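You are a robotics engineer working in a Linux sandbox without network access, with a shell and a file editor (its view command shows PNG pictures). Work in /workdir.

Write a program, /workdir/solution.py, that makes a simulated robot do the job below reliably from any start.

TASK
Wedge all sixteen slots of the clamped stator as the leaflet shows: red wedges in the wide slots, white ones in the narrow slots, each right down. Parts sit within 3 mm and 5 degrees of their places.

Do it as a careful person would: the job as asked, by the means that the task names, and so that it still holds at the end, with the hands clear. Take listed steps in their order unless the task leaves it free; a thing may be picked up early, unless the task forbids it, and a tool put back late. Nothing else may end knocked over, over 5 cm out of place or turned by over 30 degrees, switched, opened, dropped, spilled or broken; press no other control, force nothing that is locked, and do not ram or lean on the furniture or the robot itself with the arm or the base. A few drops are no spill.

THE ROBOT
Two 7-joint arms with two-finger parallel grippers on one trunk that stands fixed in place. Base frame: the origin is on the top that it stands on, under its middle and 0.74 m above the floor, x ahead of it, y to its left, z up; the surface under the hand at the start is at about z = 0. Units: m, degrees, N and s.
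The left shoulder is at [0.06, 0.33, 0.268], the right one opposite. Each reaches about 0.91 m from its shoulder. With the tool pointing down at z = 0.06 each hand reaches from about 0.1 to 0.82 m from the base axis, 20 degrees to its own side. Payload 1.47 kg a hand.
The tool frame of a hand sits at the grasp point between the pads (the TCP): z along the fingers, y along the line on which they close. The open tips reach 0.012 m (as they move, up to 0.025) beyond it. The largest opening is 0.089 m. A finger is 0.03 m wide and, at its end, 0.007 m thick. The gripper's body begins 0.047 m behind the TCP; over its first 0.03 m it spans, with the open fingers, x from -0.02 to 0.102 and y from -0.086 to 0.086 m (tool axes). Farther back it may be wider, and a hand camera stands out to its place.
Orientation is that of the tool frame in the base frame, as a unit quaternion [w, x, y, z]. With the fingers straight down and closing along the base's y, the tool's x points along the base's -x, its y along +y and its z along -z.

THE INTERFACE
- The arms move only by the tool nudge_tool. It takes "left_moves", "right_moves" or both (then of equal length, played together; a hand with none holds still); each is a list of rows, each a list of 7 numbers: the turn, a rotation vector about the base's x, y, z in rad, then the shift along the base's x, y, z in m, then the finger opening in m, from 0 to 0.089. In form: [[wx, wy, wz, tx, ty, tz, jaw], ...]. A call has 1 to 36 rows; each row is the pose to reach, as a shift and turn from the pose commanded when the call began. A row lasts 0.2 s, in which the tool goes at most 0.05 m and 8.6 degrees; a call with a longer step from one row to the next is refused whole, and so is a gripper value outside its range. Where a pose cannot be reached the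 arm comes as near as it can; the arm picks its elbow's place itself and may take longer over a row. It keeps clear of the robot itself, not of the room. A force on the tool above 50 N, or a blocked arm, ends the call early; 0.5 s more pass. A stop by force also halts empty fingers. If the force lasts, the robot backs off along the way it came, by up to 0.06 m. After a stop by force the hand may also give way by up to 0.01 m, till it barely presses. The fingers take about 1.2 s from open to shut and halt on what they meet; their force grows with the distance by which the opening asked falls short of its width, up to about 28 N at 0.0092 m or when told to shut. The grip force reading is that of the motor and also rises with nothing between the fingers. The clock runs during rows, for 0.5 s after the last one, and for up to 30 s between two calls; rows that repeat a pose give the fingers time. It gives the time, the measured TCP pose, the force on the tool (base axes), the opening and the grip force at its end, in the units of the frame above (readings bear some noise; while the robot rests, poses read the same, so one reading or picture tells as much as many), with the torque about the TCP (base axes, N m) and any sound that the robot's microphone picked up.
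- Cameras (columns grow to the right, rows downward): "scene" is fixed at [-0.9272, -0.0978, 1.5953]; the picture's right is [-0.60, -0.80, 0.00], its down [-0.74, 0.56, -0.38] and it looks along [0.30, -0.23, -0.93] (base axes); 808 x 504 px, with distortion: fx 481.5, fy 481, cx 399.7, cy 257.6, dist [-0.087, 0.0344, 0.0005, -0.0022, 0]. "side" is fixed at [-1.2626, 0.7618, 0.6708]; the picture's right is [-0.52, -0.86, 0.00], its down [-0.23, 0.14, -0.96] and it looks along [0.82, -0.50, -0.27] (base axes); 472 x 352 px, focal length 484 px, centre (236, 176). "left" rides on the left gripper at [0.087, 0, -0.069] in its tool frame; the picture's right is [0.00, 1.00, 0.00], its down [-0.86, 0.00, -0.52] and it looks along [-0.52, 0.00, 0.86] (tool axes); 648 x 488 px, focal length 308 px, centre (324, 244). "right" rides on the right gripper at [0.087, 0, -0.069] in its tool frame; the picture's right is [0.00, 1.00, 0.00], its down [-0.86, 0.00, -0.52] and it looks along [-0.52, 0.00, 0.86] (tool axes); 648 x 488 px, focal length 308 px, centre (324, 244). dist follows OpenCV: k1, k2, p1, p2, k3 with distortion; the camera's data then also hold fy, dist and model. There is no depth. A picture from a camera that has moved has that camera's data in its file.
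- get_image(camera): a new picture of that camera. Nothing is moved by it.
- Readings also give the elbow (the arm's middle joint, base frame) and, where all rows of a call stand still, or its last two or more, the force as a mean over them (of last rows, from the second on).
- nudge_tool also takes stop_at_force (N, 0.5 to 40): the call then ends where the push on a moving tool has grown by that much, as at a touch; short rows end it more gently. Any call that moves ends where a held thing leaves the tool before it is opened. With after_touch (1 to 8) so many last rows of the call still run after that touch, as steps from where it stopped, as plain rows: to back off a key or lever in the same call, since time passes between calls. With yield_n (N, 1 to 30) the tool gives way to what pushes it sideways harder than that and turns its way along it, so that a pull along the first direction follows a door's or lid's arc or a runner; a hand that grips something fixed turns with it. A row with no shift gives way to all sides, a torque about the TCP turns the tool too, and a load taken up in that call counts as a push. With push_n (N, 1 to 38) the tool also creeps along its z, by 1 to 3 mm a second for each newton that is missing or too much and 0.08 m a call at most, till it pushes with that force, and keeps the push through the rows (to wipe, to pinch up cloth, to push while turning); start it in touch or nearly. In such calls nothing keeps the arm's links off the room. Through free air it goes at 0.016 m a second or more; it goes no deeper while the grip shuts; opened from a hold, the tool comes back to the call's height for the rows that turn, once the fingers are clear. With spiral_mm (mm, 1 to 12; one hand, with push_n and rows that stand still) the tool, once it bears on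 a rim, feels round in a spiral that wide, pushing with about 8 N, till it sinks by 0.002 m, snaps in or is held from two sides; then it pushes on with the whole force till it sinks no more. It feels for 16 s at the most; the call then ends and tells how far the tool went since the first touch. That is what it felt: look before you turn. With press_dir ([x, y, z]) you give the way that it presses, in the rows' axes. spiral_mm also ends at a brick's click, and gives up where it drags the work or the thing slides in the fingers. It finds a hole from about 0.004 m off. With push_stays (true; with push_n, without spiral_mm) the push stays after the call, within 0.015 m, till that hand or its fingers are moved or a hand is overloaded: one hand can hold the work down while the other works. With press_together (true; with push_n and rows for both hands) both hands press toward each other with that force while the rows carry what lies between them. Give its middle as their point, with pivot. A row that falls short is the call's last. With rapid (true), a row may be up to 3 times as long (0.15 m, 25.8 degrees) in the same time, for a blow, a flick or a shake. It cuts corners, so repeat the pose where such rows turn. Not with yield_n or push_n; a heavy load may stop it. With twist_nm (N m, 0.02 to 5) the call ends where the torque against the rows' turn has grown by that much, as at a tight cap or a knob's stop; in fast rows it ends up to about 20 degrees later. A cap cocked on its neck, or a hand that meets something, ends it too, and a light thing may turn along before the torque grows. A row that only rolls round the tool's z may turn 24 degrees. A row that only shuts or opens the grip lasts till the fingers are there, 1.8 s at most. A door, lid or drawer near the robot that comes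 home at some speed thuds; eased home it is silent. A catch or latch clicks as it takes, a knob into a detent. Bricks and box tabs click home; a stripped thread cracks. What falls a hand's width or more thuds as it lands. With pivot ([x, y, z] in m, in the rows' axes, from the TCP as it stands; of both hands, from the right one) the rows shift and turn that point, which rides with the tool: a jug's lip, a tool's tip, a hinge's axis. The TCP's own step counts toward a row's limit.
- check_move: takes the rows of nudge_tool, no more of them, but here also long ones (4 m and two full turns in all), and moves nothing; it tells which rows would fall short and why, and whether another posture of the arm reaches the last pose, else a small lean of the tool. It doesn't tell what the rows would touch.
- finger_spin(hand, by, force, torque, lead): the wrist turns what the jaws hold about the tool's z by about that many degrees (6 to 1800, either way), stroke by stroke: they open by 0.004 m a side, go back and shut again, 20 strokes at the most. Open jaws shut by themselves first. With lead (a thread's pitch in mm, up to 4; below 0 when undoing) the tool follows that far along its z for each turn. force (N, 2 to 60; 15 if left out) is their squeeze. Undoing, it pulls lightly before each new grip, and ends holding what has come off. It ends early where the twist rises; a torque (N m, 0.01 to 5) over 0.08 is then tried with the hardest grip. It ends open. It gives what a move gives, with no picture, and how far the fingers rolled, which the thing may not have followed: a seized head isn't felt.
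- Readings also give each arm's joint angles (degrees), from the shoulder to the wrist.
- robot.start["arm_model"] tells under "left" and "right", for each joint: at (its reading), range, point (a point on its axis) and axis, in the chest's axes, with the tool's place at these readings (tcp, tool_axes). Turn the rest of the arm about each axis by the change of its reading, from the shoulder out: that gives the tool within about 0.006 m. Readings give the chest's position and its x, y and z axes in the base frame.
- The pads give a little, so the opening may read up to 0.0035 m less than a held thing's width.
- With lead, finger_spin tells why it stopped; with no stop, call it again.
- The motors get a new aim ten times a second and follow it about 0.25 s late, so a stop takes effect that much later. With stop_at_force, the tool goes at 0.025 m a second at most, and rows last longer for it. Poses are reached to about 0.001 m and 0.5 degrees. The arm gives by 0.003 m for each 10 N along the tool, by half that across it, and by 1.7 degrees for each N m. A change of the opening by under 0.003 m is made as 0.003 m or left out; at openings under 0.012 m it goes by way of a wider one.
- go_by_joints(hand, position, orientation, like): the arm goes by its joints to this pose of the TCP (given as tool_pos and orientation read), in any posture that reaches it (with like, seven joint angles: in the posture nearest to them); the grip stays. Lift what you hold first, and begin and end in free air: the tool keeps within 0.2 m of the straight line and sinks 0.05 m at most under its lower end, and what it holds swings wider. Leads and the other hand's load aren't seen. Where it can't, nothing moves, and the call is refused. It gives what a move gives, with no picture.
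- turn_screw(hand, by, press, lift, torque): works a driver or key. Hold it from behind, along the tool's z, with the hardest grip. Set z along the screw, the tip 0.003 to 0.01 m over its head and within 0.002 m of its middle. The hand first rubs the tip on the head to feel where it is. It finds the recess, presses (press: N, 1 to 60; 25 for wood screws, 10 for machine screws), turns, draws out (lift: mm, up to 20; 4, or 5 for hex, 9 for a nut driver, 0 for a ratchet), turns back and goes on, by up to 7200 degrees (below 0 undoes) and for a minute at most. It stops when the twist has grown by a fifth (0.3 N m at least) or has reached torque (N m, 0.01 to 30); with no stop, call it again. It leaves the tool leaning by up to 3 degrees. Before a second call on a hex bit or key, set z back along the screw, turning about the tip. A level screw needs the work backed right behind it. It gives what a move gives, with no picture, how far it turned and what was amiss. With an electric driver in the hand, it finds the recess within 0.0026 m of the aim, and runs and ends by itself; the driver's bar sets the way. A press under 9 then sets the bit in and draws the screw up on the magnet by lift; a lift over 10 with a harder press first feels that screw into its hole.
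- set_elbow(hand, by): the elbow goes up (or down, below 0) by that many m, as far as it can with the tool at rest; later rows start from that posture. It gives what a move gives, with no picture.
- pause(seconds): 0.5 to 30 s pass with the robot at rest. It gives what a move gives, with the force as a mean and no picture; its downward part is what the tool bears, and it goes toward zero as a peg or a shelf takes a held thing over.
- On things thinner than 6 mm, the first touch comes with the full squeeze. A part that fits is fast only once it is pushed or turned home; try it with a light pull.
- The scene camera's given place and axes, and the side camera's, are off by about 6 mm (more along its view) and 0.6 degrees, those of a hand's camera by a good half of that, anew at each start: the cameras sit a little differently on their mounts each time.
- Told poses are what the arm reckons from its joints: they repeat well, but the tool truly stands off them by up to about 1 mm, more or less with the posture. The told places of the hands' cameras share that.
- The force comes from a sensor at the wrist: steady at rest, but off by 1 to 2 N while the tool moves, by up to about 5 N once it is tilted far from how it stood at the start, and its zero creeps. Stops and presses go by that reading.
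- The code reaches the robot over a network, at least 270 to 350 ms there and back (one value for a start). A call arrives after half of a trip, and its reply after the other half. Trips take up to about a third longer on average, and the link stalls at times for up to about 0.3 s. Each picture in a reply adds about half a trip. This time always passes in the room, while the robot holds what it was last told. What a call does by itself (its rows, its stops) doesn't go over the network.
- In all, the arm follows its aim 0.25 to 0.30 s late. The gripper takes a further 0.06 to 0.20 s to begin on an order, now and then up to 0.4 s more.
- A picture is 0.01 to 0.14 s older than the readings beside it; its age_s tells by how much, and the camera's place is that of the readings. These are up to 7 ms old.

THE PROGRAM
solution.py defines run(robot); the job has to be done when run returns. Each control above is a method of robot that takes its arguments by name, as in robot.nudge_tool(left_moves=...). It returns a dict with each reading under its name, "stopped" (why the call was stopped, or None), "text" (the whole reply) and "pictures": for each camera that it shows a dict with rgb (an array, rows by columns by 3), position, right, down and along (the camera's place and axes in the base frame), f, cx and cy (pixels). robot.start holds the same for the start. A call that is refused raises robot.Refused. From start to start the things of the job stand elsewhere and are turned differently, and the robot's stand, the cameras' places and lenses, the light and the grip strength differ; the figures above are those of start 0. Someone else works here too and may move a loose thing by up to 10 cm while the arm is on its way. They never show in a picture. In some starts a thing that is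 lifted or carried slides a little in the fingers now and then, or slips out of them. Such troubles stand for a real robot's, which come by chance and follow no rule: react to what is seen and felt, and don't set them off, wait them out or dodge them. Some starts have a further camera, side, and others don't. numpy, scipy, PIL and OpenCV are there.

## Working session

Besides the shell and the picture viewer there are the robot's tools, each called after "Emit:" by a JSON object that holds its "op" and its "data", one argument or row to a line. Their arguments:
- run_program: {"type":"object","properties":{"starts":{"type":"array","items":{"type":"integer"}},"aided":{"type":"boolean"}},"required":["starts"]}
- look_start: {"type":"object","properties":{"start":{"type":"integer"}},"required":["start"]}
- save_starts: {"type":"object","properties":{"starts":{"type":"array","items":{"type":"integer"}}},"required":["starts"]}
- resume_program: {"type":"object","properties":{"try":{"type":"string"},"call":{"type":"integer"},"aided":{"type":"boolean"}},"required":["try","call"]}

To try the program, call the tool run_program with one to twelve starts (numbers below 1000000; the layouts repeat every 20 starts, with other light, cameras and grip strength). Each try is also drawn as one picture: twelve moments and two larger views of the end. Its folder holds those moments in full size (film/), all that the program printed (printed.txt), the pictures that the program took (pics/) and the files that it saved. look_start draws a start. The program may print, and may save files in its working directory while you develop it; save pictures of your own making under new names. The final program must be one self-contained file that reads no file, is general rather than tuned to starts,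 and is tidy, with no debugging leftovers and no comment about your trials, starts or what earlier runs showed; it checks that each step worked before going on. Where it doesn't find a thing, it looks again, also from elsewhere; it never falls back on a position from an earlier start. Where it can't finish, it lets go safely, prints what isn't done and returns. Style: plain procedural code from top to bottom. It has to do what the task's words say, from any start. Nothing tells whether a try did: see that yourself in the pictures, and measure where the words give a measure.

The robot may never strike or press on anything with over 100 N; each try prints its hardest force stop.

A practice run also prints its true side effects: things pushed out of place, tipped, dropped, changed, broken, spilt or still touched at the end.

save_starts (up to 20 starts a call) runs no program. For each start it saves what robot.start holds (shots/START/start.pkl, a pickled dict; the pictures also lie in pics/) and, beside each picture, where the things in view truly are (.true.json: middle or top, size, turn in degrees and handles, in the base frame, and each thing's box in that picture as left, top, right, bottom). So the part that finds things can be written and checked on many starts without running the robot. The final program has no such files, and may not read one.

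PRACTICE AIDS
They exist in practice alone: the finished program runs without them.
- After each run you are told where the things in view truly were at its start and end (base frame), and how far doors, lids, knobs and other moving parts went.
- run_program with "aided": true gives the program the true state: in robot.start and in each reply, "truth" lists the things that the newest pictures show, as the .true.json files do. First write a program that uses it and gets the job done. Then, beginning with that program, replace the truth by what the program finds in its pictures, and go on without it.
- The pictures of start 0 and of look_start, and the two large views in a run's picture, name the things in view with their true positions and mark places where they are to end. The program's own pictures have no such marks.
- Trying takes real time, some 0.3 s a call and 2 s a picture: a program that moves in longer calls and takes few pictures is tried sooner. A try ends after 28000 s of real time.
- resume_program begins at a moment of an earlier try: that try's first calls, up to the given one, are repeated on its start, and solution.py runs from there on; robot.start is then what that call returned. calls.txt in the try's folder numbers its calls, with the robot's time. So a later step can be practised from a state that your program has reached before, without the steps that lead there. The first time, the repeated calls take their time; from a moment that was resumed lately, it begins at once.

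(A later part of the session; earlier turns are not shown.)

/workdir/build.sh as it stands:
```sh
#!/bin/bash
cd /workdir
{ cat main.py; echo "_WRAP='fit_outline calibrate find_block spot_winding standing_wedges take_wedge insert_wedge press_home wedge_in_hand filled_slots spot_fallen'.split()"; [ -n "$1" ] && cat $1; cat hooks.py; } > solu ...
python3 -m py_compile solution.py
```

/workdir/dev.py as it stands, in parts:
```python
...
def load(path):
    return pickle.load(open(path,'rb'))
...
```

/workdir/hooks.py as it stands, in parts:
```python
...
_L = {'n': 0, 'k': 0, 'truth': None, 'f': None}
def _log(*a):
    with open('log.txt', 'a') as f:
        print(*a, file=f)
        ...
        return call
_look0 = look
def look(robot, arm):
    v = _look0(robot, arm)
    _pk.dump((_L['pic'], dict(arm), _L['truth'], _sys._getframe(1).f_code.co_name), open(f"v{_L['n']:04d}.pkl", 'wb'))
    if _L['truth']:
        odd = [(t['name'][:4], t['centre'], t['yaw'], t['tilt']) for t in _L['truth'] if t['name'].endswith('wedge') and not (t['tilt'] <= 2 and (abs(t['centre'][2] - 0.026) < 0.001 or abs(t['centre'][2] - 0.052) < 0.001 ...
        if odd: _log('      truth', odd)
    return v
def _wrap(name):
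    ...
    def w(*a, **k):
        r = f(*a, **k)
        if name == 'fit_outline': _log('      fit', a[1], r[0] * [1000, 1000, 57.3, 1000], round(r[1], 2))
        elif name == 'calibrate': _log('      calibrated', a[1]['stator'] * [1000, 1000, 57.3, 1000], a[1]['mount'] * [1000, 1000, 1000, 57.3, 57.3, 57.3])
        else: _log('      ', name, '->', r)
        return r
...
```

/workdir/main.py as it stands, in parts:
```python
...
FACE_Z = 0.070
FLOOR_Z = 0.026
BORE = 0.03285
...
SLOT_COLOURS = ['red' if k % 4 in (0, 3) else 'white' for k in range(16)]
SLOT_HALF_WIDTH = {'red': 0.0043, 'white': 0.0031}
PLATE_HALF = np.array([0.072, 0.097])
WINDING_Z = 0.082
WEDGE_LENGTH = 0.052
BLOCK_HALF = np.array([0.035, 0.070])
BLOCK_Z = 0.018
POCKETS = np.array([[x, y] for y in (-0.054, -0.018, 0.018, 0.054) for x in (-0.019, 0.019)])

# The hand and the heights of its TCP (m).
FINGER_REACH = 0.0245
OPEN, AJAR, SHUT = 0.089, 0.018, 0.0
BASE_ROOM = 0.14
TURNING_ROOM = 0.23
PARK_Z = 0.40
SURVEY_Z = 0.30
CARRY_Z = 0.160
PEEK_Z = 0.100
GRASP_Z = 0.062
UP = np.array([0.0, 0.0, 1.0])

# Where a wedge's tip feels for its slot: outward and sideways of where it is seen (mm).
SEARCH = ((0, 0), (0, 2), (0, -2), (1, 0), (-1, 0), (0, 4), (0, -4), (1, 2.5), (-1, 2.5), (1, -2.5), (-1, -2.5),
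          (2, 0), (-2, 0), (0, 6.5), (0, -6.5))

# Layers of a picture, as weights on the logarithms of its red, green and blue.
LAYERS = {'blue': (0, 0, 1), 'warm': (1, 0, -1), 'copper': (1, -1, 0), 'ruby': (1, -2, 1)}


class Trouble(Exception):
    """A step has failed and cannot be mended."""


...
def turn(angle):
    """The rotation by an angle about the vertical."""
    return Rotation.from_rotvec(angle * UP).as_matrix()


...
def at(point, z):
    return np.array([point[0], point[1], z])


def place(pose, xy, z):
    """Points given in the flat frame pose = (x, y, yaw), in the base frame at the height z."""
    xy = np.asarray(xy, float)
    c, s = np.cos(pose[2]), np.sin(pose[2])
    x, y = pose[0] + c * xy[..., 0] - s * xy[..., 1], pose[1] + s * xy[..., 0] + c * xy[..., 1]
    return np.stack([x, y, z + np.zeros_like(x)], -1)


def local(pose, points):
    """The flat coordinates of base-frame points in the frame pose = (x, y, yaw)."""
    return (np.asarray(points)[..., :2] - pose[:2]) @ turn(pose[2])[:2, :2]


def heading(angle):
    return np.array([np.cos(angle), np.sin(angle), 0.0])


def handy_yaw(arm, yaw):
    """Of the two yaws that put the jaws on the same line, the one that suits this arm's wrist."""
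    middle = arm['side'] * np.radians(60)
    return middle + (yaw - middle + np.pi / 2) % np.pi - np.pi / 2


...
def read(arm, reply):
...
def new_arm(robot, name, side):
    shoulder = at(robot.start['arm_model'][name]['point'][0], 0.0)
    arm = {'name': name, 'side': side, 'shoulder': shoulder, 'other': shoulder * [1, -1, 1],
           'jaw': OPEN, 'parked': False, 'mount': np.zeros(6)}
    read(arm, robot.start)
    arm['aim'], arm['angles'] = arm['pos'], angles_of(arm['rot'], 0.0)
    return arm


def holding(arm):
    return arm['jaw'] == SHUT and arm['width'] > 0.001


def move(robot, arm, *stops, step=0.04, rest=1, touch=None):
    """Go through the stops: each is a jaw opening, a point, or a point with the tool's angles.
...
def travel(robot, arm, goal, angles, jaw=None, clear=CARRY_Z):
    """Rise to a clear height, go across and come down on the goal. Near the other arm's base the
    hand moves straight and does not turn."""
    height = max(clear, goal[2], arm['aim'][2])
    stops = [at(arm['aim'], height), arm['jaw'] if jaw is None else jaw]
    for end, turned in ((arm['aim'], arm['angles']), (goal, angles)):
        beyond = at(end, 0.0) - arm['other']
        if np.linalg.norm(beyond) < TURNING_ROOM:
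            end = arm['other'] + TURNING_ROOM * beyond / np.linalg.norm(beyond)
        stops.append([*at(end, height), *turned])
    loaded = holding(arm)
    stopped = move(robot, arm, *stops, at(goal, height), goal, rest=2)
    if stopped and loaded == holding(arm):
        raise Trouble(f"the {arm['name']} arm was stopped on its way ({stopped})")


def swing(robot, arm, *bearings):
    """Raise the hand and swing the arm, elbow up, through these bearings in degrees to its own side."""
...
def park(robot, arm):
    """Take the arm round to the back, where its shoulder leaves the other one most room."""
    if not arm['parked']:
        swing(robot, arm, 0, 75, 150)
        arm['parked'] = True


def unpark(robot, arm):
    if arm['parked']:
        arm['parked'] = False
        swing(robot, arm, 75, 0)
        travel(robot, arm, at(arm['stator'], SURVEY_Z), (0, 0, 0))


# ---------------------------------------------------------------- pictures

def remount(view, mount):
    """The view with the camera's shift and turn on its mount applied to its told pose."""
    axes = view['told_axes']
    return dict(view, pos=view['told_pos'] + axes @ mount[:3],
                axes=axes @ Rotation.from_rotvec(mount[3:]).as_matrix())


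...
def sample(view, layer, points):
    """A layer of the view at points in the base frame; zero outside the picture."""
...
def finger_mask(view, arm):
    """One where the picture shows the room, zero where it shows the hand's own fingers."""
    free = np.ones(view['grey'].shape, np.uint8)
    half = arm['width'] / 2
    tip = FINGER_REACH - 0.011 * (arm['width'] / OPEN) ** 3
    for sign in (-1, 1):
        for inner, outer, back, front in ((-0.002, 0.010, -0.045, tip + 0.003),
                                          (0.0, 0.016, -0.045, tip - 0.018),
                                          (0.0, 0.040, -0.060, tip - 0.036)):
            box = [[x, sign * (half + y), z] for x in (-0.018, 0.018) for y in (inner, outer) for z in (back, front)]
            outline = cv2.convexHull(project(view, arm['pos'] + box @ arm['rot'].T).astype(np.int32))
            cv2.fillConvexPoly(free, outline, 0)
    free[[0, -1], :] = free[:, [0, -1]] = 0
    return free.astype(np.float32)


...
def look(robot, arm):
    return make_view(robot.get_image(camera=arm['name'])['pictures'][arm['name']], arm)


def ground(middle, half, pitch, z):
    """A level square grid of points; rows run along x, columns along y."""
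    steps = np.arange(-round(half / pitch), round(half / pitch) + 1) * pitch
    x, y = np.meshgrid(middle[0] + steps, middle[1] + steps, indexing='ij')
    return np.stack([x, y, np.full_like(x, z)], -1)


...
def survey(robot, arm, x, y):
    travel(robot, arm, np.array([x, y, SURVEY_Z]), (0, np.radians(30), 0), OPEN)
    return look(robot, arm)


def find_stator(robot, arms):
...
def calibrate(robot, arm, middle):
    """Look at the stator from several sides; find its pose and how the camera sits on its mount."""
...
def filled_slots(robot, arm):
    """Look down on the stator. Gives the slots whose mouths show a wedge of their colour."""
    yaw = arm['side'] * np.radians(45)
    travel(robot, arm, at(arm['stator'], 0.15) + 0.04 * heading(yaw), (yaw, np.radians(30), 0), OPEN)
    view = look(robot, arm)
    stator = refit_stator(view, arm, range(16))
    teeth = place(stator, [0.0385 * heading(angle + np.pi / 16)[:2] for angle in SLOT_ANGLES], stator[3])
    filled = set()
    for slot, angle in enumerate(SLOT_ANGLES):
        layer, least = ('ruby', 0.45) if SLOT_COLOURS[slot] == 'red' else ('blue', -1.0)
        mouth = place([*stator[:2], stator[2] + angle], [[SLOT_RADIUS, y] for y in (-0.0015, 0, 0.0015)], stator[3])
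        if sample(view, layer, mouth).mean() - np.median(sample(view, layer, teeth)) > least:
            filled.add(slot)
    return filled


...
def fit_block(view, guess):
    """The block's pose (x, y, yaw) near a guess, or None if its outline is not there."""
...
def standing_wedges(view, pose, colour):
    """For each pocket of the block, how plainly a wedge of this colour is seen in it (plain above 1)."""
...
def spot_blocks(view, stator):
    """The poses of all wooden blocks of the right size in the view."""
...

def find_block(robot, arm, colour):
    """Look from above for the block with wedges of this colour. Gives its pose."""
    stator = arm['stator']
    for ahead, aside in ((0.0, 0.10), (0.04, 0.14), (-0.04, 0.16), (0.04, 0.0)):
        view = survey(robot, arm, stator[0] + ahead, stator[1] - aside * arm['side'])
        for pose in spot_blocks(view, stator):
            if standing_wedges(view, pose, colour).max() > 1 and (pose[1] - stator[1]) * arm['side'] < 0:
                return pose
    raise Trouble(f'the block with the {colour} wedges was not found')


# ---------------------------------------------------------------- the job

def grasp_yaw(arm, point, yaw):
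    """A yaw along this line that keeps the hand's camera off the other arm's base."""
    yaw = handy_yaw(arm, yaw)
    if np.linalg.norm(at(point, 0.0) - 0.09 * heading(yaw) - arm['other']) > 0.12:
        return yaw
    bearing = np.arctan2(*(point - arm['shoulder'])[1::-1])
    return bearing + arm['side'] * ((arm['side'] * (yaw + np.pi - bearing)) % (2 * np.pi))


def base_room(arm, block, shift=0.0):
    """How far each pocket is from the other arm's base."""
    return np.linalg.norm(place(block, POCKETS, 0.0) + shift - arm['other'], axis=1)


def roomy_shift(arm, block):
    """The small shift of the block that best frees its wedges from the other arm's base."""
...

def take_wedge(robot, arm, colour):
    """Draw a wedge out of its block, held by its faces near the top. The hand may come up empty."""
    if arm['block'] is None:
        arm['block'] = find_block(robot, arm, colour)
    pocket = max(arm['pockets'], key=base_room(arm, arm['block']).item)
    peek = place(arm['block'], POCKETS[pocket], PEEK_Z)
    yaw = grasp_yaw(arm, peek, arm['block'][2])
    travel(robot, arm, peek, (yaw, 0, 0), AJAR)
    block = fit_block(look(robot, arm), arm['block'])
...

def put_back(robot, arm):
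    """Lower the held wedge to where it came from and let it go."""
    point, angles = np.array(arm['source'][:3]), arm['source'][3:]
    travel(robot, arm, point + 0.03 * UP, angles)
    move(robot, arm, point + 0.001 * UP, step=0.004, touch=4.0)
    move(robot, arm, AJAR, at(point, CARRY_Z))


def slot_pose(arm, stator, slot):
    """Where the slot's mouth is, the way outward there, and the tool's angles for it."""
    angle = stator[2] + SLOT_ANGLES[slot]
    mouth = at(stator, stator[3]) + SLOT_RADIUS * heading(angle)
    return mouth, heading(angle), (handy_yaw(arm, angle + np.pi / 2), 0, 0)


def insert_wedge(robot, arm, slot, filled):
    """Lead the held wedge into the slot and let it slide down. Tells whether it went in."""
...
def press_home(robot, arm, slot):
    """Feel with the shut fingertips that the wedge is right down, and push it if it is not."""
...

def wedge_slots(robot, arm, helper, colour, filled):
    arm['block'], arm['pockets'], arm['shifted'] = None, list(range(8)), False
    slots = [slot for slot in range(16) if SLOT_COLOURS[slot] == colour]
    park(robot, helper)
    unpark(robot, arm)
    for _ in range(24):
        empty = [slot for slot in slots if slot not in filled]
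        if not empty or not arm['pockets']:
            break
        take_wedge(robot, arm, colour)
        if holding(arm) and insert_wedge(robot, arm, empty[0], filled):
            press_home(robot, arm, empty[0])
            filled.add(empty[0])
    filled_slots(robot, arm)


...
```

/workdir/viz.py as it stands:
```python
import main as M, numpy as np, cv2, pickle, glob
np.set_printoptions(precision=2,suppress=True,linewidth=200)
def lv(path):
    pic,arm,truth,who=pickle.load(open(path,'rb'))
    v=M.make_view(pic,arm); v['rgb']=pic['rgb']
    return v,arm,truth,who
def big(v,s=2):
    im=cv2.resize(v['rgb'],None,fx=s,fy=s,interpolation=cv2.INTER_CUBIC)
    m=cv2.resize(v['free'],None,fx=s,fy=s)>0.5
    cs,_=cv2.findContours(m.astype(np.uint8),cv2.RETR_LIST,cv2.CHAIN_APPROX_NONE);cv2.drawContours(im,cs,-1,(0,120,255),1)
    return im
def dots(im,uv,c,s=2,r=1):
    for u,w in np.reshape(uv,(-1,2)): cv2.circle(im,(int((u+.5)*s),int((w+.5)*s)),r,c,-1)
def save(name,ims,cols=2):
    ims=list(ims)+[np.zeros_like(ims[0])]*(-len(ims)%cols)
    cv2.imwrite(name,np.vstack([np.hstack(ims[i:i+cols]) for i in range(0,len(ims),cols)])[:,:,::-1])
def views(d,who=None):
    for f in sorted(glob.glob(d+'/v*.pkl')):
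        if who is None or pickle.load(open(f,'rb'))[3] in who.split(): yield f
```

View /workdir/view/a.png

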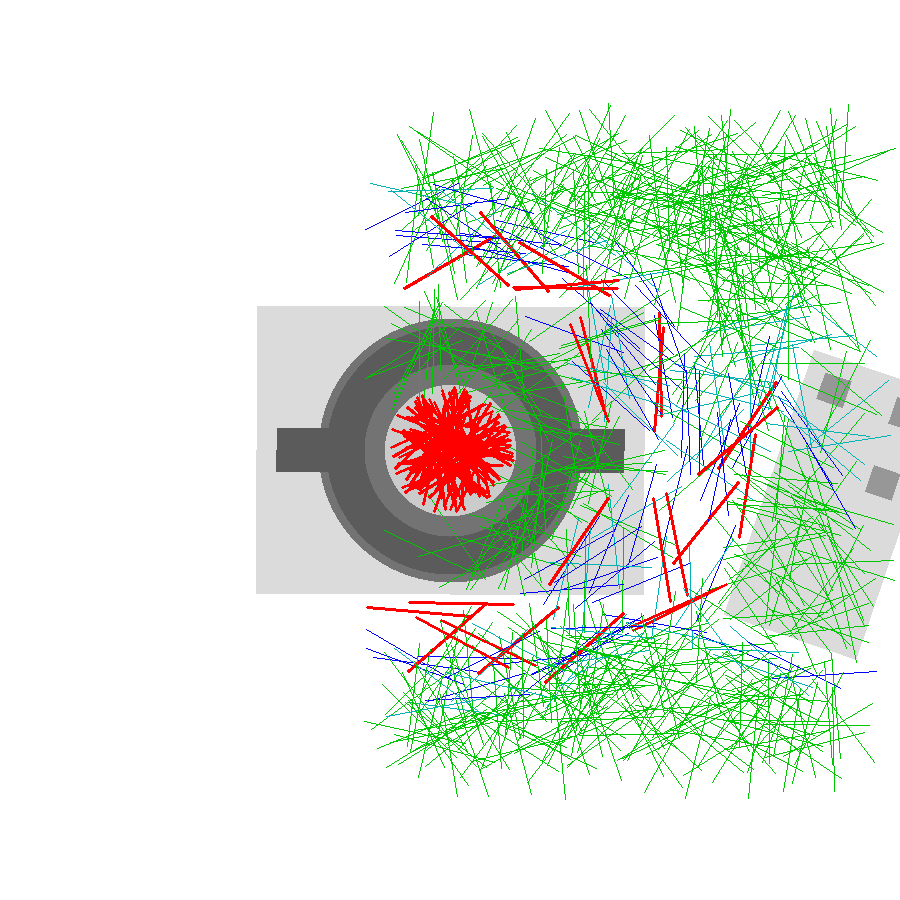

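```bash
cd /workdir && cat > t26.py <<'E'
from viz import *
ims=[]
for f in ('runs/015_start21/v0249.pkl','runs/015_start24/v0006.pkl','runs/015_start24/v0138.pkl'):
    import os
    if not os.path.exists(f): f=[x for x in views('runs/015_start21','circle')][-1]
    v,arm,truth,who=lv(f)
    g=M.ground([.15,0],.3,.001,0.0); im=M.sample(v,'rgb',g)[::-1,::-1].copy()
    for x in np.arange(-.1,.45,.05):
        cv2.line(im,(0,int((.45-x)*1000)),(600,int((.45-x)*1000)),(0,255,0) if abs(x)<1e-6 else (0,120,0),1)
    cv2.line(im,(300,0),(300,600),(0,255,0),1)
    ims.append(im); print(v['pos'])
save('view/a.png',ims,3)
E
python3 t26.py; python3 - <<'E'
import pickle
s=pickle.load(open('/workdir/shots/1/start.pkl','rb')); print(s['arm_model']['left']['point'][0], s['arm_model']['right']['point'][0], s['chest position'] if 'chest position' in s else s.keys())
E
```

```text
[ 0.24 -0.09  0.26]
[0.32 0.16 0.4 ]
[0.19 0.09 0.26]
[0.06, 0.33, 0.0] [0.06, -0.33, 0.0] [0.0001, 0.0001, 0.268]
```

View /workdir/view/a.png

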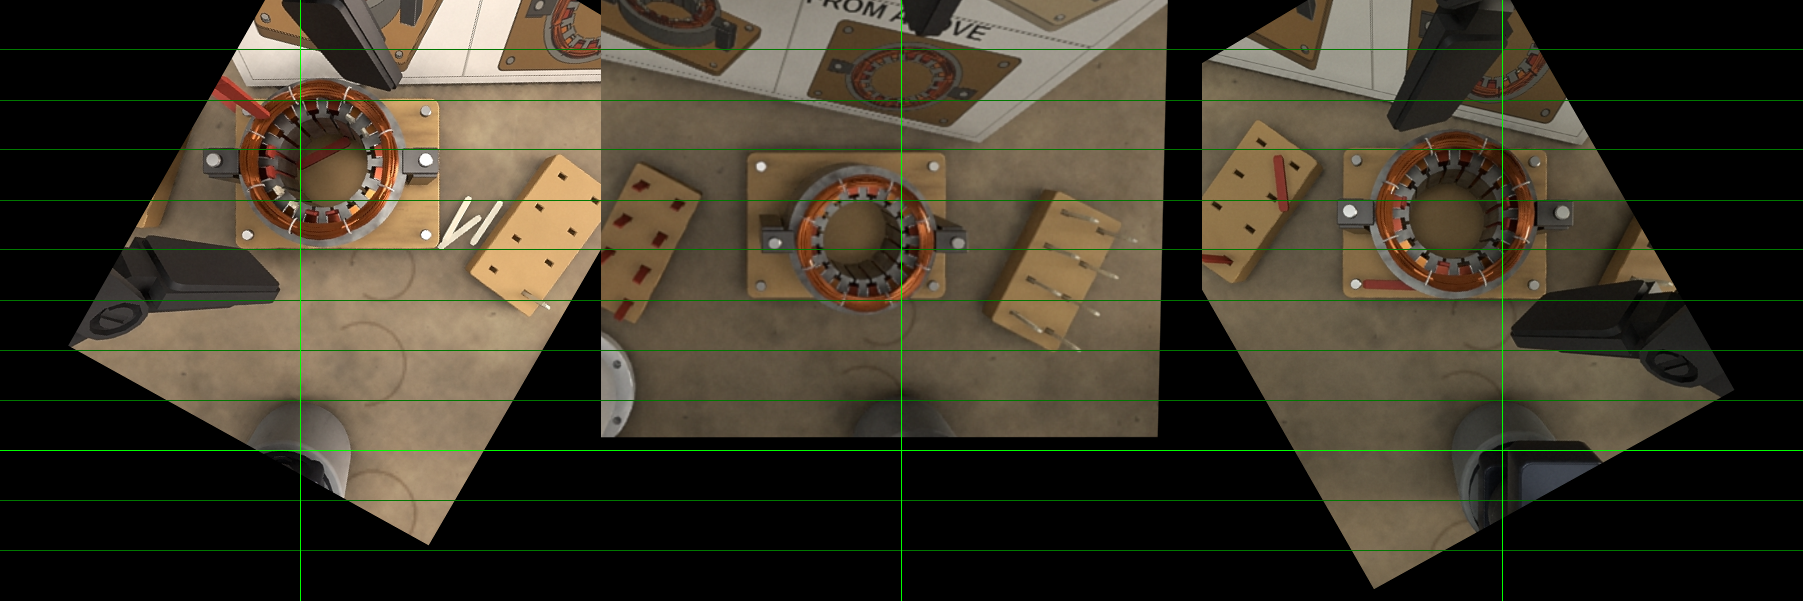

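```bash
cd /workdir && cp main.py main_v3.py && python3 - <<'E'
s=open('main.py').read()
def rep(a,b,n=1):
    global s
    assert s.count(a)>=1,a
    s=s.replace(a,b)
rep('''PLATE_HALF = np.array([0.072, 0.097])
WINDING_Z = 0.082
WEDGE_LENGTH = 0.052
''','''PLATE_HALF = np.array([0.072, 0.097])
PLATE_Z = 0.018
WINDING_Z = 0.082
WEDGE_LENGTH = 0.052
WEDGE_THICKNESS = 0.0028
WEDGE_WIDTH = {'red': 0.008, 'white': 0.006}
''')
rep('''GRASP_Z = 0.062
''','''GRASP_Z = 0.062
MEETING = np.array([0.38, 0.0, 0.36])
''')
rep("""'ruby': (1, -2, 1)}
""","""'ruby': (1, -2, 1)}
WEDGE_LAYER = {'red': 'ruby', 'white': 'blue'}
""")
rep('''"""A step has failed and cannot be mended."""''','''"""A step has failed."""''')
rep('''def handy_yaw(arm, yaw):''','''def keep_off(point, centre, radius):
    """The point, pushed out to a flat distance from the centre if it is nearer than that."""
    beyond = at(point - centre, 0.0)
    return point + beyond * max(radius / np.linalg.norm(beyond) - 1, 0)


def wrist_offset(arm, point, yaw):
    """How far a yaw is turned, from 0 to a full turn, from the way in which the arm reaches for the point."""
    return arm['side'] * (yaw - np.arctan2(*(point[:2] - arm['shoulder'][:2])[::-1])) % (2 * np.pi)


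def wrist_yaw(arm, point, yaw):
    """This yaw, give or take full turns, as the wrist can reach it at the point."""
    return np.arctan2(*(point[:2] - arm['shoulder'][:2])[::-1]) + arm['side'] * wrist_offset(arm, point, yaw)


def handy_yaw(arm, yaw):''')
rep("""           'jaw': OPEN, 'parked': False, 'mount': np.zeros(6)}""","""           'jaw': OPEN, 'parked': False, 'mount': np.zeros(6),
           'colour': None, 'block': None, 'pockets': list(range(8)), 'shifted': False}""")
rep('''        beyond = at(end, 0.0) - arm['other']
        if np.linalg.norm(beyond) < TURNING_ROOM:
            end = arm['other'] + TURNING_ROOM * beyond / np.linalg.norm(beyond)
        stops.append([*at(end, height), *turned])
''','''        stops.append([*keep_off(at(end, height), arm['other'], TURNING_ROOM), *turned])
''')
rep("swing(robot, arm, 0, 75, 150)","swing(robot, arm, 0, 80, 160)")
a=s.index("def unpark"); b=s.index("# ---------------------------------------------------------------- pictures")
s=s[:a]+'''def unpark(robot, arm):
    """Bring the arm to the front in its roomiest posture, from the back or from wherever it has got to."""
    swing(robot, arm, *((80, 0) if arm['parked'] else (0,)))
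    arm['parked'] = False


def take_over(robot, arm, helper, afresh=False):
    """Leave the bench to this arm."""
    park(robot, helper)
    if arm['parked'] or afresh:
        unpark(robot, arm)
        travel(robot, arm, at(arm['stator'], CARRY_Z + 0.02), (0, 0, 0))


'''+s[b:]
rep("""        layer, least = ('ruby', 0.45) if SLOT_COLOURS[slot] == 'red' else ('blue', -1.0)
""","""        layer, least = WEDGE_LAYER[SLOT_COLOURS[slot]], 0.45 if SLOT_COLOURS[slot] == 'red' else -1.0
""")
a=s.index("def find_block"); 
s=s[:a]+'''def find_block(robot, arm):
    """Look from above for the arm's block, which stands across the stator from it, until two views agree.
    Notes its pose, the colour of its wedges, and any pocket that a wedge has fallen back into."""
    stator, earlier = arm['stator'], []
    for ahead, aside in ((0.0, 0.10), (-0.04, 0.06), (0.04, 0.04), (-0.04, 0.16), (0.02, -0.02)):
        view = survey(robot, arm, stator[0] + ahead, stator[1] - aside * arm['side'])
        poses = [pose for pose in spot_blocks(view, stator) if (pose[1] - stator[1]) * arm['side'] < 0]
        for pose in poses:
            shown = {colour: standing_wedges(view, pose, colour) for colour in WEDGE_WIDTH}
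            colour = arm['colour'] or max(shown, key=lambda colour: shown[colour].mean())
            if shown[colour].max() > 1 and any(np.linalg.norm((pose - other)[:2]) < 0.008 for other in earlier):
                arm['block'], arm['colour'] = same_way_round(pose, arm['side']), colour
                move(robot, arm, [*at(arm['aim'], CARRY_Z + 0.04), 0, 0, 0])
                return
        earlier += poses
    raise Trouble(f"the block for the {arm['name']} arm was not found")


#STRAYS
#JOB
'''
open('main.py','w').write(s)
E
grep -n "same_way_round" main.py
```

```text
556:                arm['block'], arm['colour'] = same_way_round(pose, arm['side']), colour
```

```bash
cd /workdir && python3 - <<'E'
s=open('main.py').read()
def rep(a,b,n=1):
    global s
    assert s.count(a)>=1,a
    s=s.replace(a,b)
rep("same_way_round(pose, arm['side']), colour","pose, colour")
rep('''    Notes its pose, the colour of its wedges, and any pocket that a wedge has fallen back into."""''','''    Notes its pose and the colour of its wedges."""''')
rep('''def take_over(robot, arm, helper, afresh=False):
    """Leave the bench to this arm."""
    park(robot, helper)
''','''def take_over(robot, arms, arm, afresh=False):
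    """Leave the bench to this arm, and put it first among the arms."""
    arms.sort(key=lambda other: other is not arm)
    park(robot, arms[1])
''')
rep("""'colour': None, 'block': None, 'pockets': list(range(8)), 'shifted': False}""",
    """'colour': None, 'block': None,
           'pockets': list(range(8)), 'bumps': [], 'shifted': False, 'pocket': None, 'hang': None, 'offset': (0, 0)}""")
rep("""'mount': np.zeros(6),
           'colour'""","""'mount': np.zeros(6), 'colour'""")
strays='''# ---------------------------------------------------------------- fallen wedges

def relief(arms, points):
    """The height of the work and of the robot's feet under each point."""
    x, y = np.moveaxis(np.abs(local(arms[0]['stator'], points)), -1, 0)
    radius = np.hypot(x, y)
    height = np.select([radius < BORE, radius < 0.045, radius < 0.062, (x < 0.011) & (y < 0.087),
                        radius < 0.066, (x < PLATE_HALF[0]) & (y < PLATE_HALF[1])],
                       [FLOOR_Z, FACE_Z, WINDING_Z, WINDING_Z, FACE_Z, PLATE_Z], 0.0)
    for arm in arms:
        flat = local(arm['block'], points)
        on_block = (np.abs(flat) < BLOCK_HALF).all(-1)
        standing = (np.abs(flat[on_block][:, None] - POCKETS[arm['pockets']]) < 0.007).all(-1).any(-1)
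        height[on_block] = np.where(standing, WEDGE_LENGTH, BLOCK_Z)
    for foot, radius in ((arms[0]['shoulder'], 0.07), (arms[1]['shoulder'], 0.07), (np.zeros(3), 0.055)):
        height[np.linalg.norm(points[..., :2] - foot[:2], axis=-1) < radius] = PARK_Z
    return height


def agreed(views, arms, points, values):
    """The mean of the values from those views in which neither the fingers nor the work hide the points.
    One view alone counts for little."""
    seen = np.array([sample(view, 'free', points) > 0.99 for view in views])
    for view, clear in zip(views, seen):
        for level in (0.017, 0.035, 0.051, 0.069, 0.081):
            share = (level - points[..., 2:]) / (view['pos'][2] - points[..., 2:])
            clear &= (share[..., 0] < 0) | (relief(arms, points + share * (view['pos'] - points)) < level)
    return (values * seen).sum(0) / np.maximum(seen.sum(0) + 0.3, 2.3)


def bar_points(bars, count):
    """Points along bars of a wedge's length. A bar is six numbers: its middle and its unit axis."""
    return bars[..., None, :3] + np.linspace(-0.5, 0.5, count)[:, None] * WEDGE_LENGTH * bars[..., None, 3:]


def settle(arms, bars):
    """The bars laid level if they nearly are, and let down until they rest on something."""
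    bars = bars.copy()
    bars[np.abs(bars[:, 5]) < 0.12, 5] = 0
    bars[:, 3:] /= np.linalg.norm(bars[:, 3:], axis=1, keepdims=True)
    line = bar_points(bars, 35)[:, 1:-1]
    bars[:, 2] -= (line[..., 2] - relief(arms, line)).min(1) - WEDGE_THICKNESS / 2
    return bars


def likeness(views, arms, colour, bars):
    """How well each bar shows as a wedge of this colour along its whole length, up to 1."""
    line, half, ridges = bar_points(bars, 21), WEDGE_WIDTH[colour] / 2, []
    for view in views:
        side = np.cross(line - view['pos'], bars[:, None, 3:])
        side /= np.linalg.norm(side, axis=-1, keepdims=True)
        level = [sample(view, WEDGE_LAYER[colour], line + offset * side)
                 for offset in (-half - 0.0015, -0.6 * half, 0, 0.6 * half, half + 0.0015)]
        ridges.append(np.tanh((np.mean(level[1:4], axis=0) - np.maximum(level[0], level[4])) / 0.5))
    ridge = agreed(views, arms, line, np.array(ridges))
    return ridge.mean(1) - 0.7 * ridge[:, 1:-1].std(1)


def rough_bars(views, arms, colour, near, half):
    """Bars through the places near a point where the views agree on something thin of this colour."""
    grid = np.stack([ground(near, half, 0.0025, z) for z in np.arange(0.0015, 0.135, 0.0025)], 2)
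    marks = []
    for view in views:
        layer = view[WEDGE_LAYER[colour]]
        coded = np.uint8(np.clip(128 + 40 * (layer - np.median(layer)), 0, 255))
        view['mark'] = np.clip((coded - np.float32(cv2.medianBlur(coded, 41))) / 16, 0, 1) * view['free']
        marks.append(sample(view, 'mark', grid))
    marks = np.array(marks)
    likely = (grid[..., 2] > relief(arms, grid[:, :, :1]) - 0.001) & ((marks > 0.5).sum(0) >= 2)
    volume = np.zeros(likely.shape)
    volume[likely] = agreed(views, arms, grid[likely], marks[:, likely])
    cells = np.argwhere(volume > 0.55)
    volume = np.pad(volume, 10)
    rises = np.arcsin(np.linspace(-0.1, 1, 400).clip(0))
    axes = np.array([np.cos(rise) * heading(2.4 * k) + np.sin(rise) * UP for k, rise in enumerate(rises)])
    runs = np.array([np.mean([volume[tuple((cells + 10 + np.rint(k * axis).astype(int)).T)]
                              for k in range(-10, 11, 2)], axis=0) for axis in axes])
    return np.hstack([grid[tuple(cells.T)], axes[runs.argmax(0)]])[runs.max(0) > 0.4]


def spot_strays(views, arms, colour, near, half):
    """What may be loose wedges of this colour near a point, as pairs of likeness and bar."""
    bars, found, random = rough_bars(views, arms, colour, near, half), [], np.random.default_rng(0)
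    scores = likeness(views, arms, colour, settle(arms, bars))
    while len(bars) and len(found) < 6:
        best = bars[scores.argmax()]
        others = np.linalg.norm(bars[:, :3] - best[:3], axis=1) > 0.025
        bars, scores = bars[others], scores[others]
        for spread in np.geomspace(0.003, 0.0003, 12):
            trials = settle(arms, np.vstack([best, best + spread * random.normal(size=(150, 6)) * [1, 1, 0, 30, 30, 30]]))
            fits = likeness(views, arms, colour, trials)
            best = trials[fits.argmax()]
        found.append((fits.max(), best))
    return [(score, bar) for score, bar in found if score > 0.25]


def look_round(robot, arm, point):
    """Four views from around a point, or from as near to it as the hand has room to turn."""
    point = np.array([np.clip(point[0], 0.20, arm['stator'][0] + 0.02), point[1], CARRY_Z + 0.02])
    point = keep_off(keep_off(point, arm['other'], TURNING_ROOM), arm['shoulder'], OWN_ROOM)
    views = []
    for yaw in arm['side'] * np.radians([-10, 40, 90, 145]):
        travel(robot, arm, point, (yaw, 0, 0), OPEN)
        views.append(look(robot, arm))
    return views


def times_tried(tried, bar):
    return sum(np.linalg.norm(bar[:3] - point) < 0.015 for point in tried)


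def find_stray(robot, arms, colour, tried):
    """Look about the bench for a fallen wedge. Gives its bar, or None; places tried in vain count for less."""
    arm = arms[0]
    stator, across = at(arm['stator'], 0.0), np.array([0, -0.13 * arm['side'], 0])
    views, found = [], [(0.0, None)]
    for point in (stator + across, stator, stator - across, stator - [0.12, 0, 0], stator + 1.8 * across):
        views = views[-4:] + look_round(robot, arm, point)
        found += [(score - 0.1 * times_tried(tried, bar), bar)
                  for score, bar in spot_strays(views, arms, colour, point, 0.2)]
        if max(score for score, _ in found) > 0.6:
            break
    return max(found, key=lambda pair: pair[0])[1]


def lowest_tips(arms, pose, opening, margin):
    """How far down the fingertips of the upright hand can go at pose = (x, y, yaw) before it meets the work."""
    rows = [(x * (wide + margin), sign * (opening / 2 + out + margin * (out > 0)), up)
            for wide, out, up in FINGER_SHAPE for x in np.linspace(-1, 1, 5) for sign in (-1, 1)]
    rows += [(x, y, 0.066) for x in np.linspace(-0.035, 0.035, 7) for y in np.linspace(-0.063, 0.063, 11)]
    rows += [(x, y, 0.070) for x in np.linspace(-0.11, -0.05, 5) for y in np.linspace(-0.025, 0.025, 4)]
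    rows = np.array(rows)
    return (relief(arms, place(pose, rows[:, :2], 0.0)) - rows[:, 2]).max()


def handy_pose(arm, pose):
    """Whether the wrist can turn to pose = (x, y, yaw), with the camera clear of the leaflet behind the stator."""
    return (np.radians(35) < wrist_offset(arm, pose, pose[2]) < np.radians(300)
            and pose[0] - 0.1 * np.cos(pose[2]) < max(arm['stator'][0] + 0.11, pose[0] + 0.01))


def plan_grasps(arms, bar, colour):
    """Ways to take up a fallen wedge, the best first: the hand's pose, its opening and the height of its tips."""
    along = np.arctan2(bar[4], bar[3])
    outline = np.vstack([bar_points(bar, 53) + sign * WEDGE_WIDTH[colour] / 2 * heading(along + np.pi / 2)
                         for sign in (-1, 1)])
    ways = [(0, ahead) for ahead in (-END_GRIP, 0, 0.009, -0.009, 0.018, -0.028, 0.028, -0.034, 0.034)]
    ways += [(90, ahead) for ahead in (0, 0.006, -0.006, 0.012, -0.012)]
    ways += [(twist, ahead) for twist in (20, -20, 35, -35) for ahead in (0, 0.014, -0.014, 0.028, -0.028)]
    grasps = []
    for margin in (0.004, 0.002, 0.001):
        for twist, ahead in ways:
            for yaw in sorted(along + np.radians([twist, twist + 180]),
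                              key=lambda yaw: abs(wrist_offset(arms[0], bar, yaw) - 2.2)):
                x, y = local([*bar[:2], yaw], outline).T
                held = np.abs(x - ahead) < 0.015
                if held.sum() < 8:
                    continue
                pose = np.array([*place([*bar[:2], yaw], [ahead, (y[held].min() + y[held].max()) / 2], 0.0)[:2], yaw])
                opening = max(np.ptp(y[held]) + 2 * margin + 0.002, 0.012)
                top, lowest = outline[held, 2].max(), lowest_tips(arms, pose, opening, margin)
                if top > lowest + 0.001 + 0.003 * abs(bar[5]) and handy_pose(arms[0], pose):
                    grasps.append((pose, opening, max(top - 0.013, lowest - 0.005)))
    return grasps


def lay_down(robot, arms):
    """Lay the held wedge flat on a level place with room around it."""
    arm, best = arms[0], -np.inf
    disc = np.array([radius * heading(angle) for radius in (0.01, 0.022, 0.033) for angle in np.arange(0, 6.3, 0.3)])
    spots = [at(arm['stator'], 0.0) + radius * heading(angle)
             for radius in (0.14, 0.16, 0.18) for angle in np.radians(range(90, 271, 15))]
    for spot in [at(arm['block'], 0.0)] + spots:
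        level = relief(arms, spot + disc)
        room = min(np.linalg.norm(spot - arm['other']) - BASE_ROOM, np.linalg.norm(spot) - BASE_ROOM,
                   np.linalg.norm(spot - arm['shoulder']) - OWN_ROOM + 0.06, 0.06)
        for yaw in arm['side'] * np.radians([60, 30, 90, 0, 120]):
            trial = np.array([*place([*spot[:2], yaw], -np.array(arm['offset']), 0.0)[:2], yaw])
            score = room - 3 * (max(level.max(), lowest_tips(arms, trial, 0.05, 0.004)) - level.min())
            if score > best and handy_pose(arm, trial):
                best, pose, floor = score, trial, level.min()
    travel(robot, arm, at(pose, CARRY_Z), (pose[2], 0, 0))
    if holding(arm):
        move(robot, arm, at(pose, floor + FINGER_REACH - 0.004), step=0.005, touch=2.5)
    freed = arm['aim'] + 0.005 * UP
    move(robot, arm, min(arm['width'] + 0.012, OPEN), freed)
    move(robot, arm, freed + 0.025 * heading(pose[2] + np.pi / 2), step=0.005, touch=3.0)
    move(robot, arm, at(arm['aim'], CARRY_Z))


def hand_over(robot, giver, taker):
    """Pass on a wedge that is held level by its edges, so that the other hand has it by its faces."""
    travel(robot, giver, at(giver['stator'], MEETING[2]), (0, 0, 0))
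    travel(robot, giver, MEETING, (0, -np.pi / 4, 0))
    if not holding(giver):
        return
    unpark(robot, taker)
    outward, fingers = -giver['rot'][:, 0], giver['rot'][:, 2]
    grasp = giver['pos'] + (FINGER_REACH - 0.001) * fingers + (END_GRIP - WEDGE_LENGTH / 2 + GRASP_Z) * outward
    before = grasp + 0.05 * outward
    if not (move(robot, taker, AJAR, [*before, *(taker['side'] * np.radians([90, 0, 45]))], rest=2)
            or move(robot, taker, grasp, step=0.004, touch=3.0)):
        move(robot, taker, SHUT, rest=2)
    if holding(taker):
        taker['hang'], taker['pocket'], taker['offset'] = GRASP_Z, None, (0, 0)
        move(robot, giver, AJAR, giver['aim'] - 0.03 * fingers, step=0.008)
    move(robot, taker, before, step=0.01)
    for arm in (giver, taker):
        move(robot, arm, [*(arm['aim'] + [0, 0.16 * arm['side'], 0]), 0, 0, 0])


def fetch_stray(robot, arms, colour, tried):
    """Find a fallen wedge and take it up. If it lies flat and is caught by its end, pass it to the other hand."""
    bar = find_stray(robot, arms, colour, tried)
    if bar is None:
        return
    tries = times_tried(tried, bar)
    tried.append(bar[:3])
    take_over(robot, arms, arms[int(np.linalg.norm(at(bar, 0.0) - arms[0]['shoulder']) < OWN_ROOM)])
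    arm = arms[0]
    found = spot_strays(look_round(robot, arm, bar), arms, colour, bar, 0.04)
    if not found:
        return
    bar = max(found, key=lambda pair: pair[0])[1]
    grasps = plan_grasps(arms, bar, colour)
    if not grasps:
        return
    pose, opening, tips = grasps[tries ** 2 % len(grasps)]
    arm['hang'], arm['offset'] = None, local(pose, bar)
    travel(robot, arm, at(pose, CARRY_Z), (wrist_yaw(arm, pose, pose[2]), 0, 0), opening)
    move(robot, arm, at(pose, tips + finger_reach(opening)), step=0.005, touch=3.0)
    if arm['pos'][2] < tips + finger_reach(opening) + 0.011:
        move(robot, arm, SHUT, rest=2)
    if move(robot, arm, arm['aim'] + 0.02 * UP, step=0.004, touch=8.0):
        move(robot, arm, opening)
    move(robot, arm, at(arm['aim'], CARRY_Z), step=0.015)
    by_its_end = bar[5] == 0 and np.allclose(arm['offset'], (END_GRIP, 0), atol=0.0005)
    if holding(arm) and by_its_end and -0.002 < WEDGE_WIDTH[colour] - arm['width'] < 0.0025:
        hand_over(robot, *arms)


'''
job=open('main_v3.py').read()
job=job[job.index("# ---------------------------------------------------------------- the job"):]
s=s.replace("#STRAYS\n",strays).replace("#JOB\n",job)
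rep("TURNING_ROOM = 0.23\n","TURNING_ROOM = 0.23\nOWN_ROOM = 0.33\n")
rep("GRASP_Z = 0.062\n","GRASP_Z = 0.062\nEND_GRIP = 0.018\n")
rep("UP = np.array([0.0, 0.0, 1.0])\n","""UP = np.array([0.0, 0.0, 1.0])

# A finger's underside: its half width, the distance out from its pad, and the height over its tip (m).
FINGER_SHAPE = ((0.015, 0.0, 0.0), (0.015, 0.007, 0.0), (0.015, 0.011, 0.012), (0.014, 0.016, 0.045),
                (0.012, 0.022, 0.052), (0.012, 0.030, 0.057), (0.012, 0.042, 0.059), (0.012, 0.053, 0.061))
""")
rep("def holding(arm):","def finger_reach(opening):\n    return FINGER_REACH - 0.011 * (opening / OPEN) ** 3\n\n\ndef holding(arm):")
rep("""    half = arm['width'] / 2
    tip = FINGER_REACH - 0.011 * (arm['width'] / OPEN) ** 3
""","""    half, tip = arm['width'] / 2, finger_reach(arm['width'])
""")
rep("""    bearing = np.arctan2(*(point - arm['shoulder'])[1::-1])
    return bearing + arm['side'] * ((arm['side'] * (yaw + np.pi - bearing)) % (2 * np.pi))
""","""    return wrist_yaw(arm, point, yaw + np.pi)
""")
a=s.index("def take_wedge"); b=s.index("def slot_pose")
s=s[:a]+'''def take_wedge(robot, arm):
    """Draw a wedge out of the arm's block, held by its faces near the top. The hand may come up empty."""
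    pocket = max(arm['pockets'], key=base_room(arm, arm['block']).item)
    peek = place(arm['block'], POCKETS[pocket], PEEK_Z)
    yaw = grasp_yaw(arm, peek, arm['block'][2])
    travel(robot, arm, peek, (yaw, 0, 0), AJAR)
    block = fit_block(look(robot, arm), arm['block'])
    if block is None:
        find_block(robot, arm)
        return
    yaw, arm['block'] = yaw + block[2] - arm['block'][2], block
    grasp = place(block, POCKETS[pocket], GRASP_Z)
    if move(robot, arm, [*at(grasp, GRASP_Z + 0.022), yaw], grasp, step=0.005, touch=5.0):
        move(robot, arm, at(arm['aim'], PEEK_Z))
        arm['bumps'].append(pocket)
        if arm['bumps'].count(pocket) > 2:
            arm['pockets'].remove(pocket)
        raise Trouble('the hand does not get down to the wedge')
    move(robot, arm, SHUT, rest=2)
    if not holding(arm):
        arm['pockets'].remove(pocket)
    elif base_room(arm, block)[arm['pockets']].min() < BASE_ROOM and not arm['shifted']:
        move(robot, arm, grasp + roomy_shift(arm, block), step=0.004, touch=6.0)
        arm['block'], arm['shifted'] = block + at(arm['aim'] - grasp, 0.0), True
        move(robot, arm, AJAR)
    else:
        arm['hang'], arm['pocket'], arm['offset'] = arm['pos'][2], pocket, (0, 0)
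        move(robot, arm, at(grasp, GRASP_Z + 0.03), step=0.008)


'''+s[b:]
rep("""    put_back(robot, arm)
    return False
""","""    arm['hang'] = None
    return False
""")
a=s.index("def wedge_slots")
s=s[:a]+'''def check_slots(robot, arm, slots, filled):
    """Bring the list of filled slots into line with what is seen of these slots."""
    seen = filled_slots(robot, arm)
    filled -= slots - seen
    for slot in (slots & seen) - filled:
        mouth, _, angles = slot_pose(arm, arm['stator'], slot)
        travel(robot, arm, at(mouth, CARRY_Z), angles)
        press_home(robot, arm, slot)
        filled.add(slot)


def wedge_slots(robot, arms, owner, filled):
    """Wedge the slots of the colour in this arm's block, step by step, as what is held, seen and felt calls for."""
    slots = {slot for slot in range(16) if SLOT_COLOURS[slot] == owner['colour']}
    misses, searches, troubles, afresh, tried = 0, 0, 0, False, []
    for _ in range(80):
        try:
            arm = next((arm for arm in arms if holding(arm)), owner)
            take_over(robot, arms, arm, afresh)
            afresh, empty = False, sorted(slots - filled)
            if holding(arm) and arm['hang'] and empty:
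                slot = empty[misses % len(empty)]
                if insert_wedge(robot, arm, slot, filled):
                    arm['pockets'] = [pocket for pocket in arm['pockets'] if pocket != arm['pocket']]
                    press_home(robot, arm, slot)
                    filled.add(slot)
                elif holding(arm):
                    misses += 1
            elif holding(arm):
                lay_down(robot, arms)
            elif owner['pockets'] and empty and (len(empty) <= len(owner['pockets']) or searches >= 4):
                take_wedge(robot, arm)
            else:
                check_slots(robot, arm, slots, filled)
                if slots <= filled or searches >= 12:
                    return
                if len(slots - filled) > len(owner['pockets']):
                    searches += 1
                    fetch_stray(robot, arms, owner['colour'], tried)
        except Trouble as trouble:
            print('Trouble:', trouble)
            troubles, afresh = troubles + 1, True
            if troubles > 10:
                return


def get_ready(robot, arms):
    """Find the stator, and let each arm measure it and find its block."""
    for arm in arms:
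        unpark(robot, arm)
    middle = find_stator(robot, arms)
    unpark(robot, arms[0])
    calibrate(robot, arms[1], middle)
    find_block(robot, arms[1])
    park(robot, arms[1])
    calibrate(robot, arms[0], middle)
    find_block(robot, arms[0])


def finish(robot, arms):
    """Lay down whatever is still held, and take the hands clear."""
    for arm in list(arms):
        if holding(arm):
            take_over(robot, arms, arm, True)
            lay_down(robot, arms)
    for arm in arms:
        park(robot, arm)


def run(robot):
    arms, filled = [new_arm(robot, 'right', -1), new_arm(robot, 'left', 1)], set()
    try:
        get_ready(robot, arms)
        for owner in sorted(arms, key=lambda arm: arm['colour'] != 'red'):
            wedge_slots(robot, arms, owner, filled)
        finish(robot, arms)
    except (Trouble, robot.Refused) as trouble:
        print('Stopped:', trouble)
    for colour in ('red', 'white'):
        left = sum(SLOT_COLOURS[slot] == colour for slot in set(range(16)) - filled)
        print(f'Not done: {left} of the {colour} wedges.' if left else f'All eight {colour} wedges are in and down.')
'''
open('main.py','w').write(s)
E
python3 -m py_compile main.py && wc -l main.py && cat > t25.py <<'E'
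from viz import *
rng=np.random.default_rng(0)
arm=lv('runs/015_start21/v0085.pkl')[1]; other=lv('runs/015_start21/v0203.pkl')[1]; other['pockets']=list(range(8))
arms=[arm,other]
st=arm['stator']
im=np.full((900,900,3),255,np.uint8)
g=M.ground(st,.225,.0005,0)[:900,:900]
im[:]=np.clip(255-M.relief(arms,g)*2000,0,255).astype(np.uint8)[...,None]
cnt={}
import time; t0=time.time()
for i in range(900):
    if i<650: c=st[:2]+[rng.uniform(-.15,.13),rng.uniform(-.02,.18)]
    else: c=st[:2]+rng.uniform(-.016,.016,2)
    a=rng.uniform(0,6.28)
    b=M.settle(arms,np.array([[*c,0,np.cos(a),np.sin(a),0]]))[0]
    line=M.bar_points(b,27); n=np.cross(b[3:],M.UP)*.004
    h=M.relief(arms,np.stack([line,line+n,line-n]))
    if h.max()>b[2] or h[0,13]<b[2]-.002: continue
    r=M.plan_grasps(arms,b,'red')
    k='none' if not r else ('ends' if r[0][1]>.05 else 'direct' if np.allclose(M.local(r[0][0],b),(.018,0),atol=.0005) else 'edges')
    zone=round(b[2],3); cnt.setdefault(zone,{}).setdefault(k,0); cnt[zone][k]+=1
    col={'none':(255,0,0),'ends':(0,0,255),'direct':(0,200,0),'edges':(0,180,180)}[k]
    p=((line[[0,-1],:2]-st[:2]+.225)/.0005).astype(int)
    cv2.line(im,tuple(p[0][::-1].tolist()),tuple(p[1][::-1].tolist()),col,2 if k=='none' else 1)
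print(cnt,time.time()-t0); save('view/a.png',[im],1)
E
python3 t25.py
```

```text
994 main.py
{np.float64(0.001): {'direct': 141, 'none': 40, 'edges': 96, 'ends': 28}, np.float64(0.019): {'edges': 34, 'direct': 15, 'ends': 16}, np.float64(0.083): {'direct': 50, 'edges': 1, 'ends': 1}, np.float64(0.027): {'edges': 51, 'none': 14}} 33.046427488327026
```

View /workdir/view/a.png

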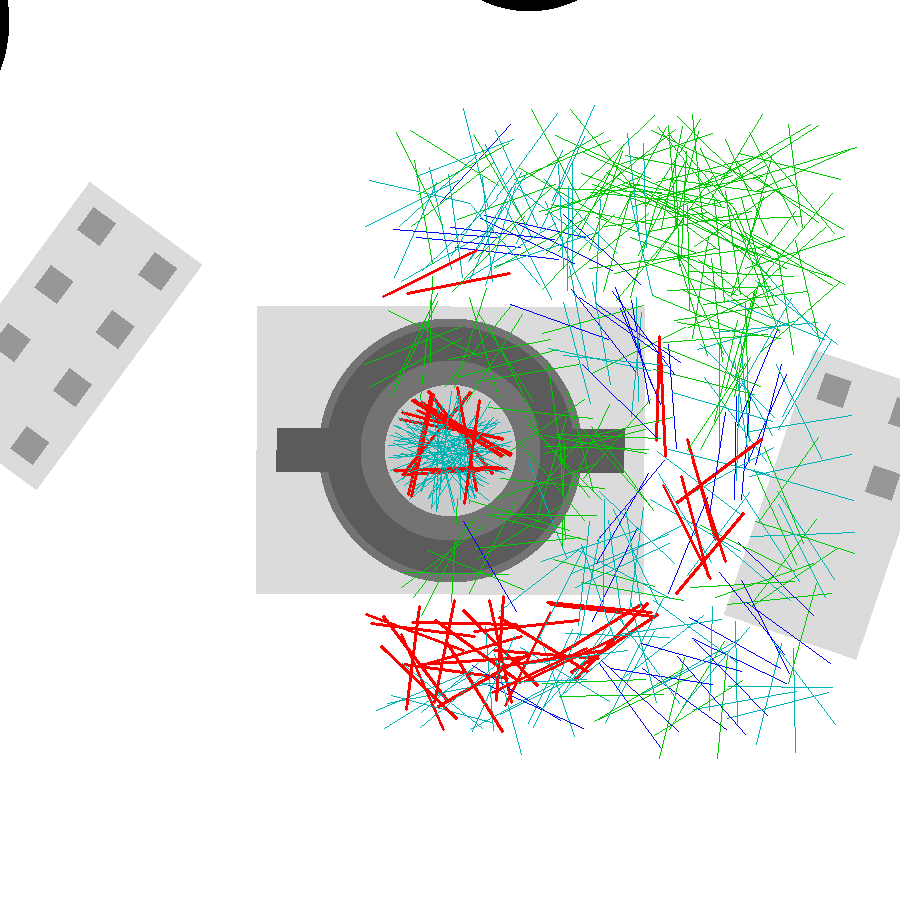

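```bash
cd /workdir && cat > x5.py <<'E'
_ins0 = insert_wedge
_D = {'n': 0, 'rng': None}
def insert_wedge(robot, arm, slot, filled):
    if _D['rng'] is None:
        _D['rng'] = np.random.default_rng(int(1e4 * robot.start['left_tool_pos'][0] + 1e5 * abs(robot.start['right_tool_pos'][1])) + _SEED)
    rng = _D['rng']
    if arm['pocket'] is not None:
        _D['n'] += 1
        if _D['n'] in _DROPS:
            mouth, out, angles = slot_pose(arm, arm['stator'], slot)
            a = at(arm['aim'], .16); b = at(mouth, .16)
            u = rng.uniform(*_U)
            if u > 1:
                travel(robot, arm, at(mouth, .146) + at(rng.normal(size=2) * .002, 0), angles); move(robot, arm, .02, rest=3)
                p = b
            else:
                p = a + u * (b - a); ang = arm['angles'] + u * (np.array(angles) - arm['angles'])
                d = (b - a) / np.linalg.norm(b - a)
                travel(robot, arm, p - .03 * d, ang)
                rows = [[0, 0, 0, *(d * .02 * k), .03] for k in (1, 2, 3, 3)]
                read(arm, robot.nudge_tool(**{arm['name'] + '_moves': np.array(rows).tolist()}))
                arm['aim'], arm['jaw'] = arm['pos'], .03
            _log('DROP', arm['colour'], round(u, 2), p)
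            return False
    return _ins0(robot, arm, slot, filled)
_SEED, _DROPS, _U = 0, (2, 5, 8, 10, 13, 16), (0.1, 1.1)
E
sed -i "s/_WRAP='[^']*'/_WRAP='calibrate find_block take_wedge insert_wedge press_home filled_slots spot_strays find_stray lay_down hand_over fetch_stray plan_grasps'/" build.sh
python3 - <<'E'
s=open('/workdir/hooks.py').read()
s=s.replace("""        else: _log('      ', name, '->', r)""","""        elif name == 'plan_grasps': _log('       plan', len(r), r[:1], 'offset', [local(g[0], a[1]) for g in r[:1]])
        elif name == 'spot_strays': _log('       spot', [(round(float(x), 2), np.round(b, 3).tolist()) for x, b in sorted(r, key=lambda p: -p[0])[:4]])
        elif name == 'find_block': _log('       block', a[1]['block'], a[1]['colour'])
        else: _log('      ', name, '->', r)""")
s=s.replace("t['tilt'] <= 2 and","t['tilt'] <= 7 and")
s=s.replace("_look0 = look","_print0 = print\ndef print(*a, **k):\n    _print0(*a, **k)\n    if 'file' not in k: _log('PRINT', *a)\n_look0 = look")
s=s.replace("_pk.dump((_L['pic'], dict(arm),","_pk.dump((_L['pic'], dict(arm, pockets=list(arm['pockets'])),")
open('/workdir/hooks.py','w').write(s)
E
./build.sh x5.py
```

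```text
(no output)
```

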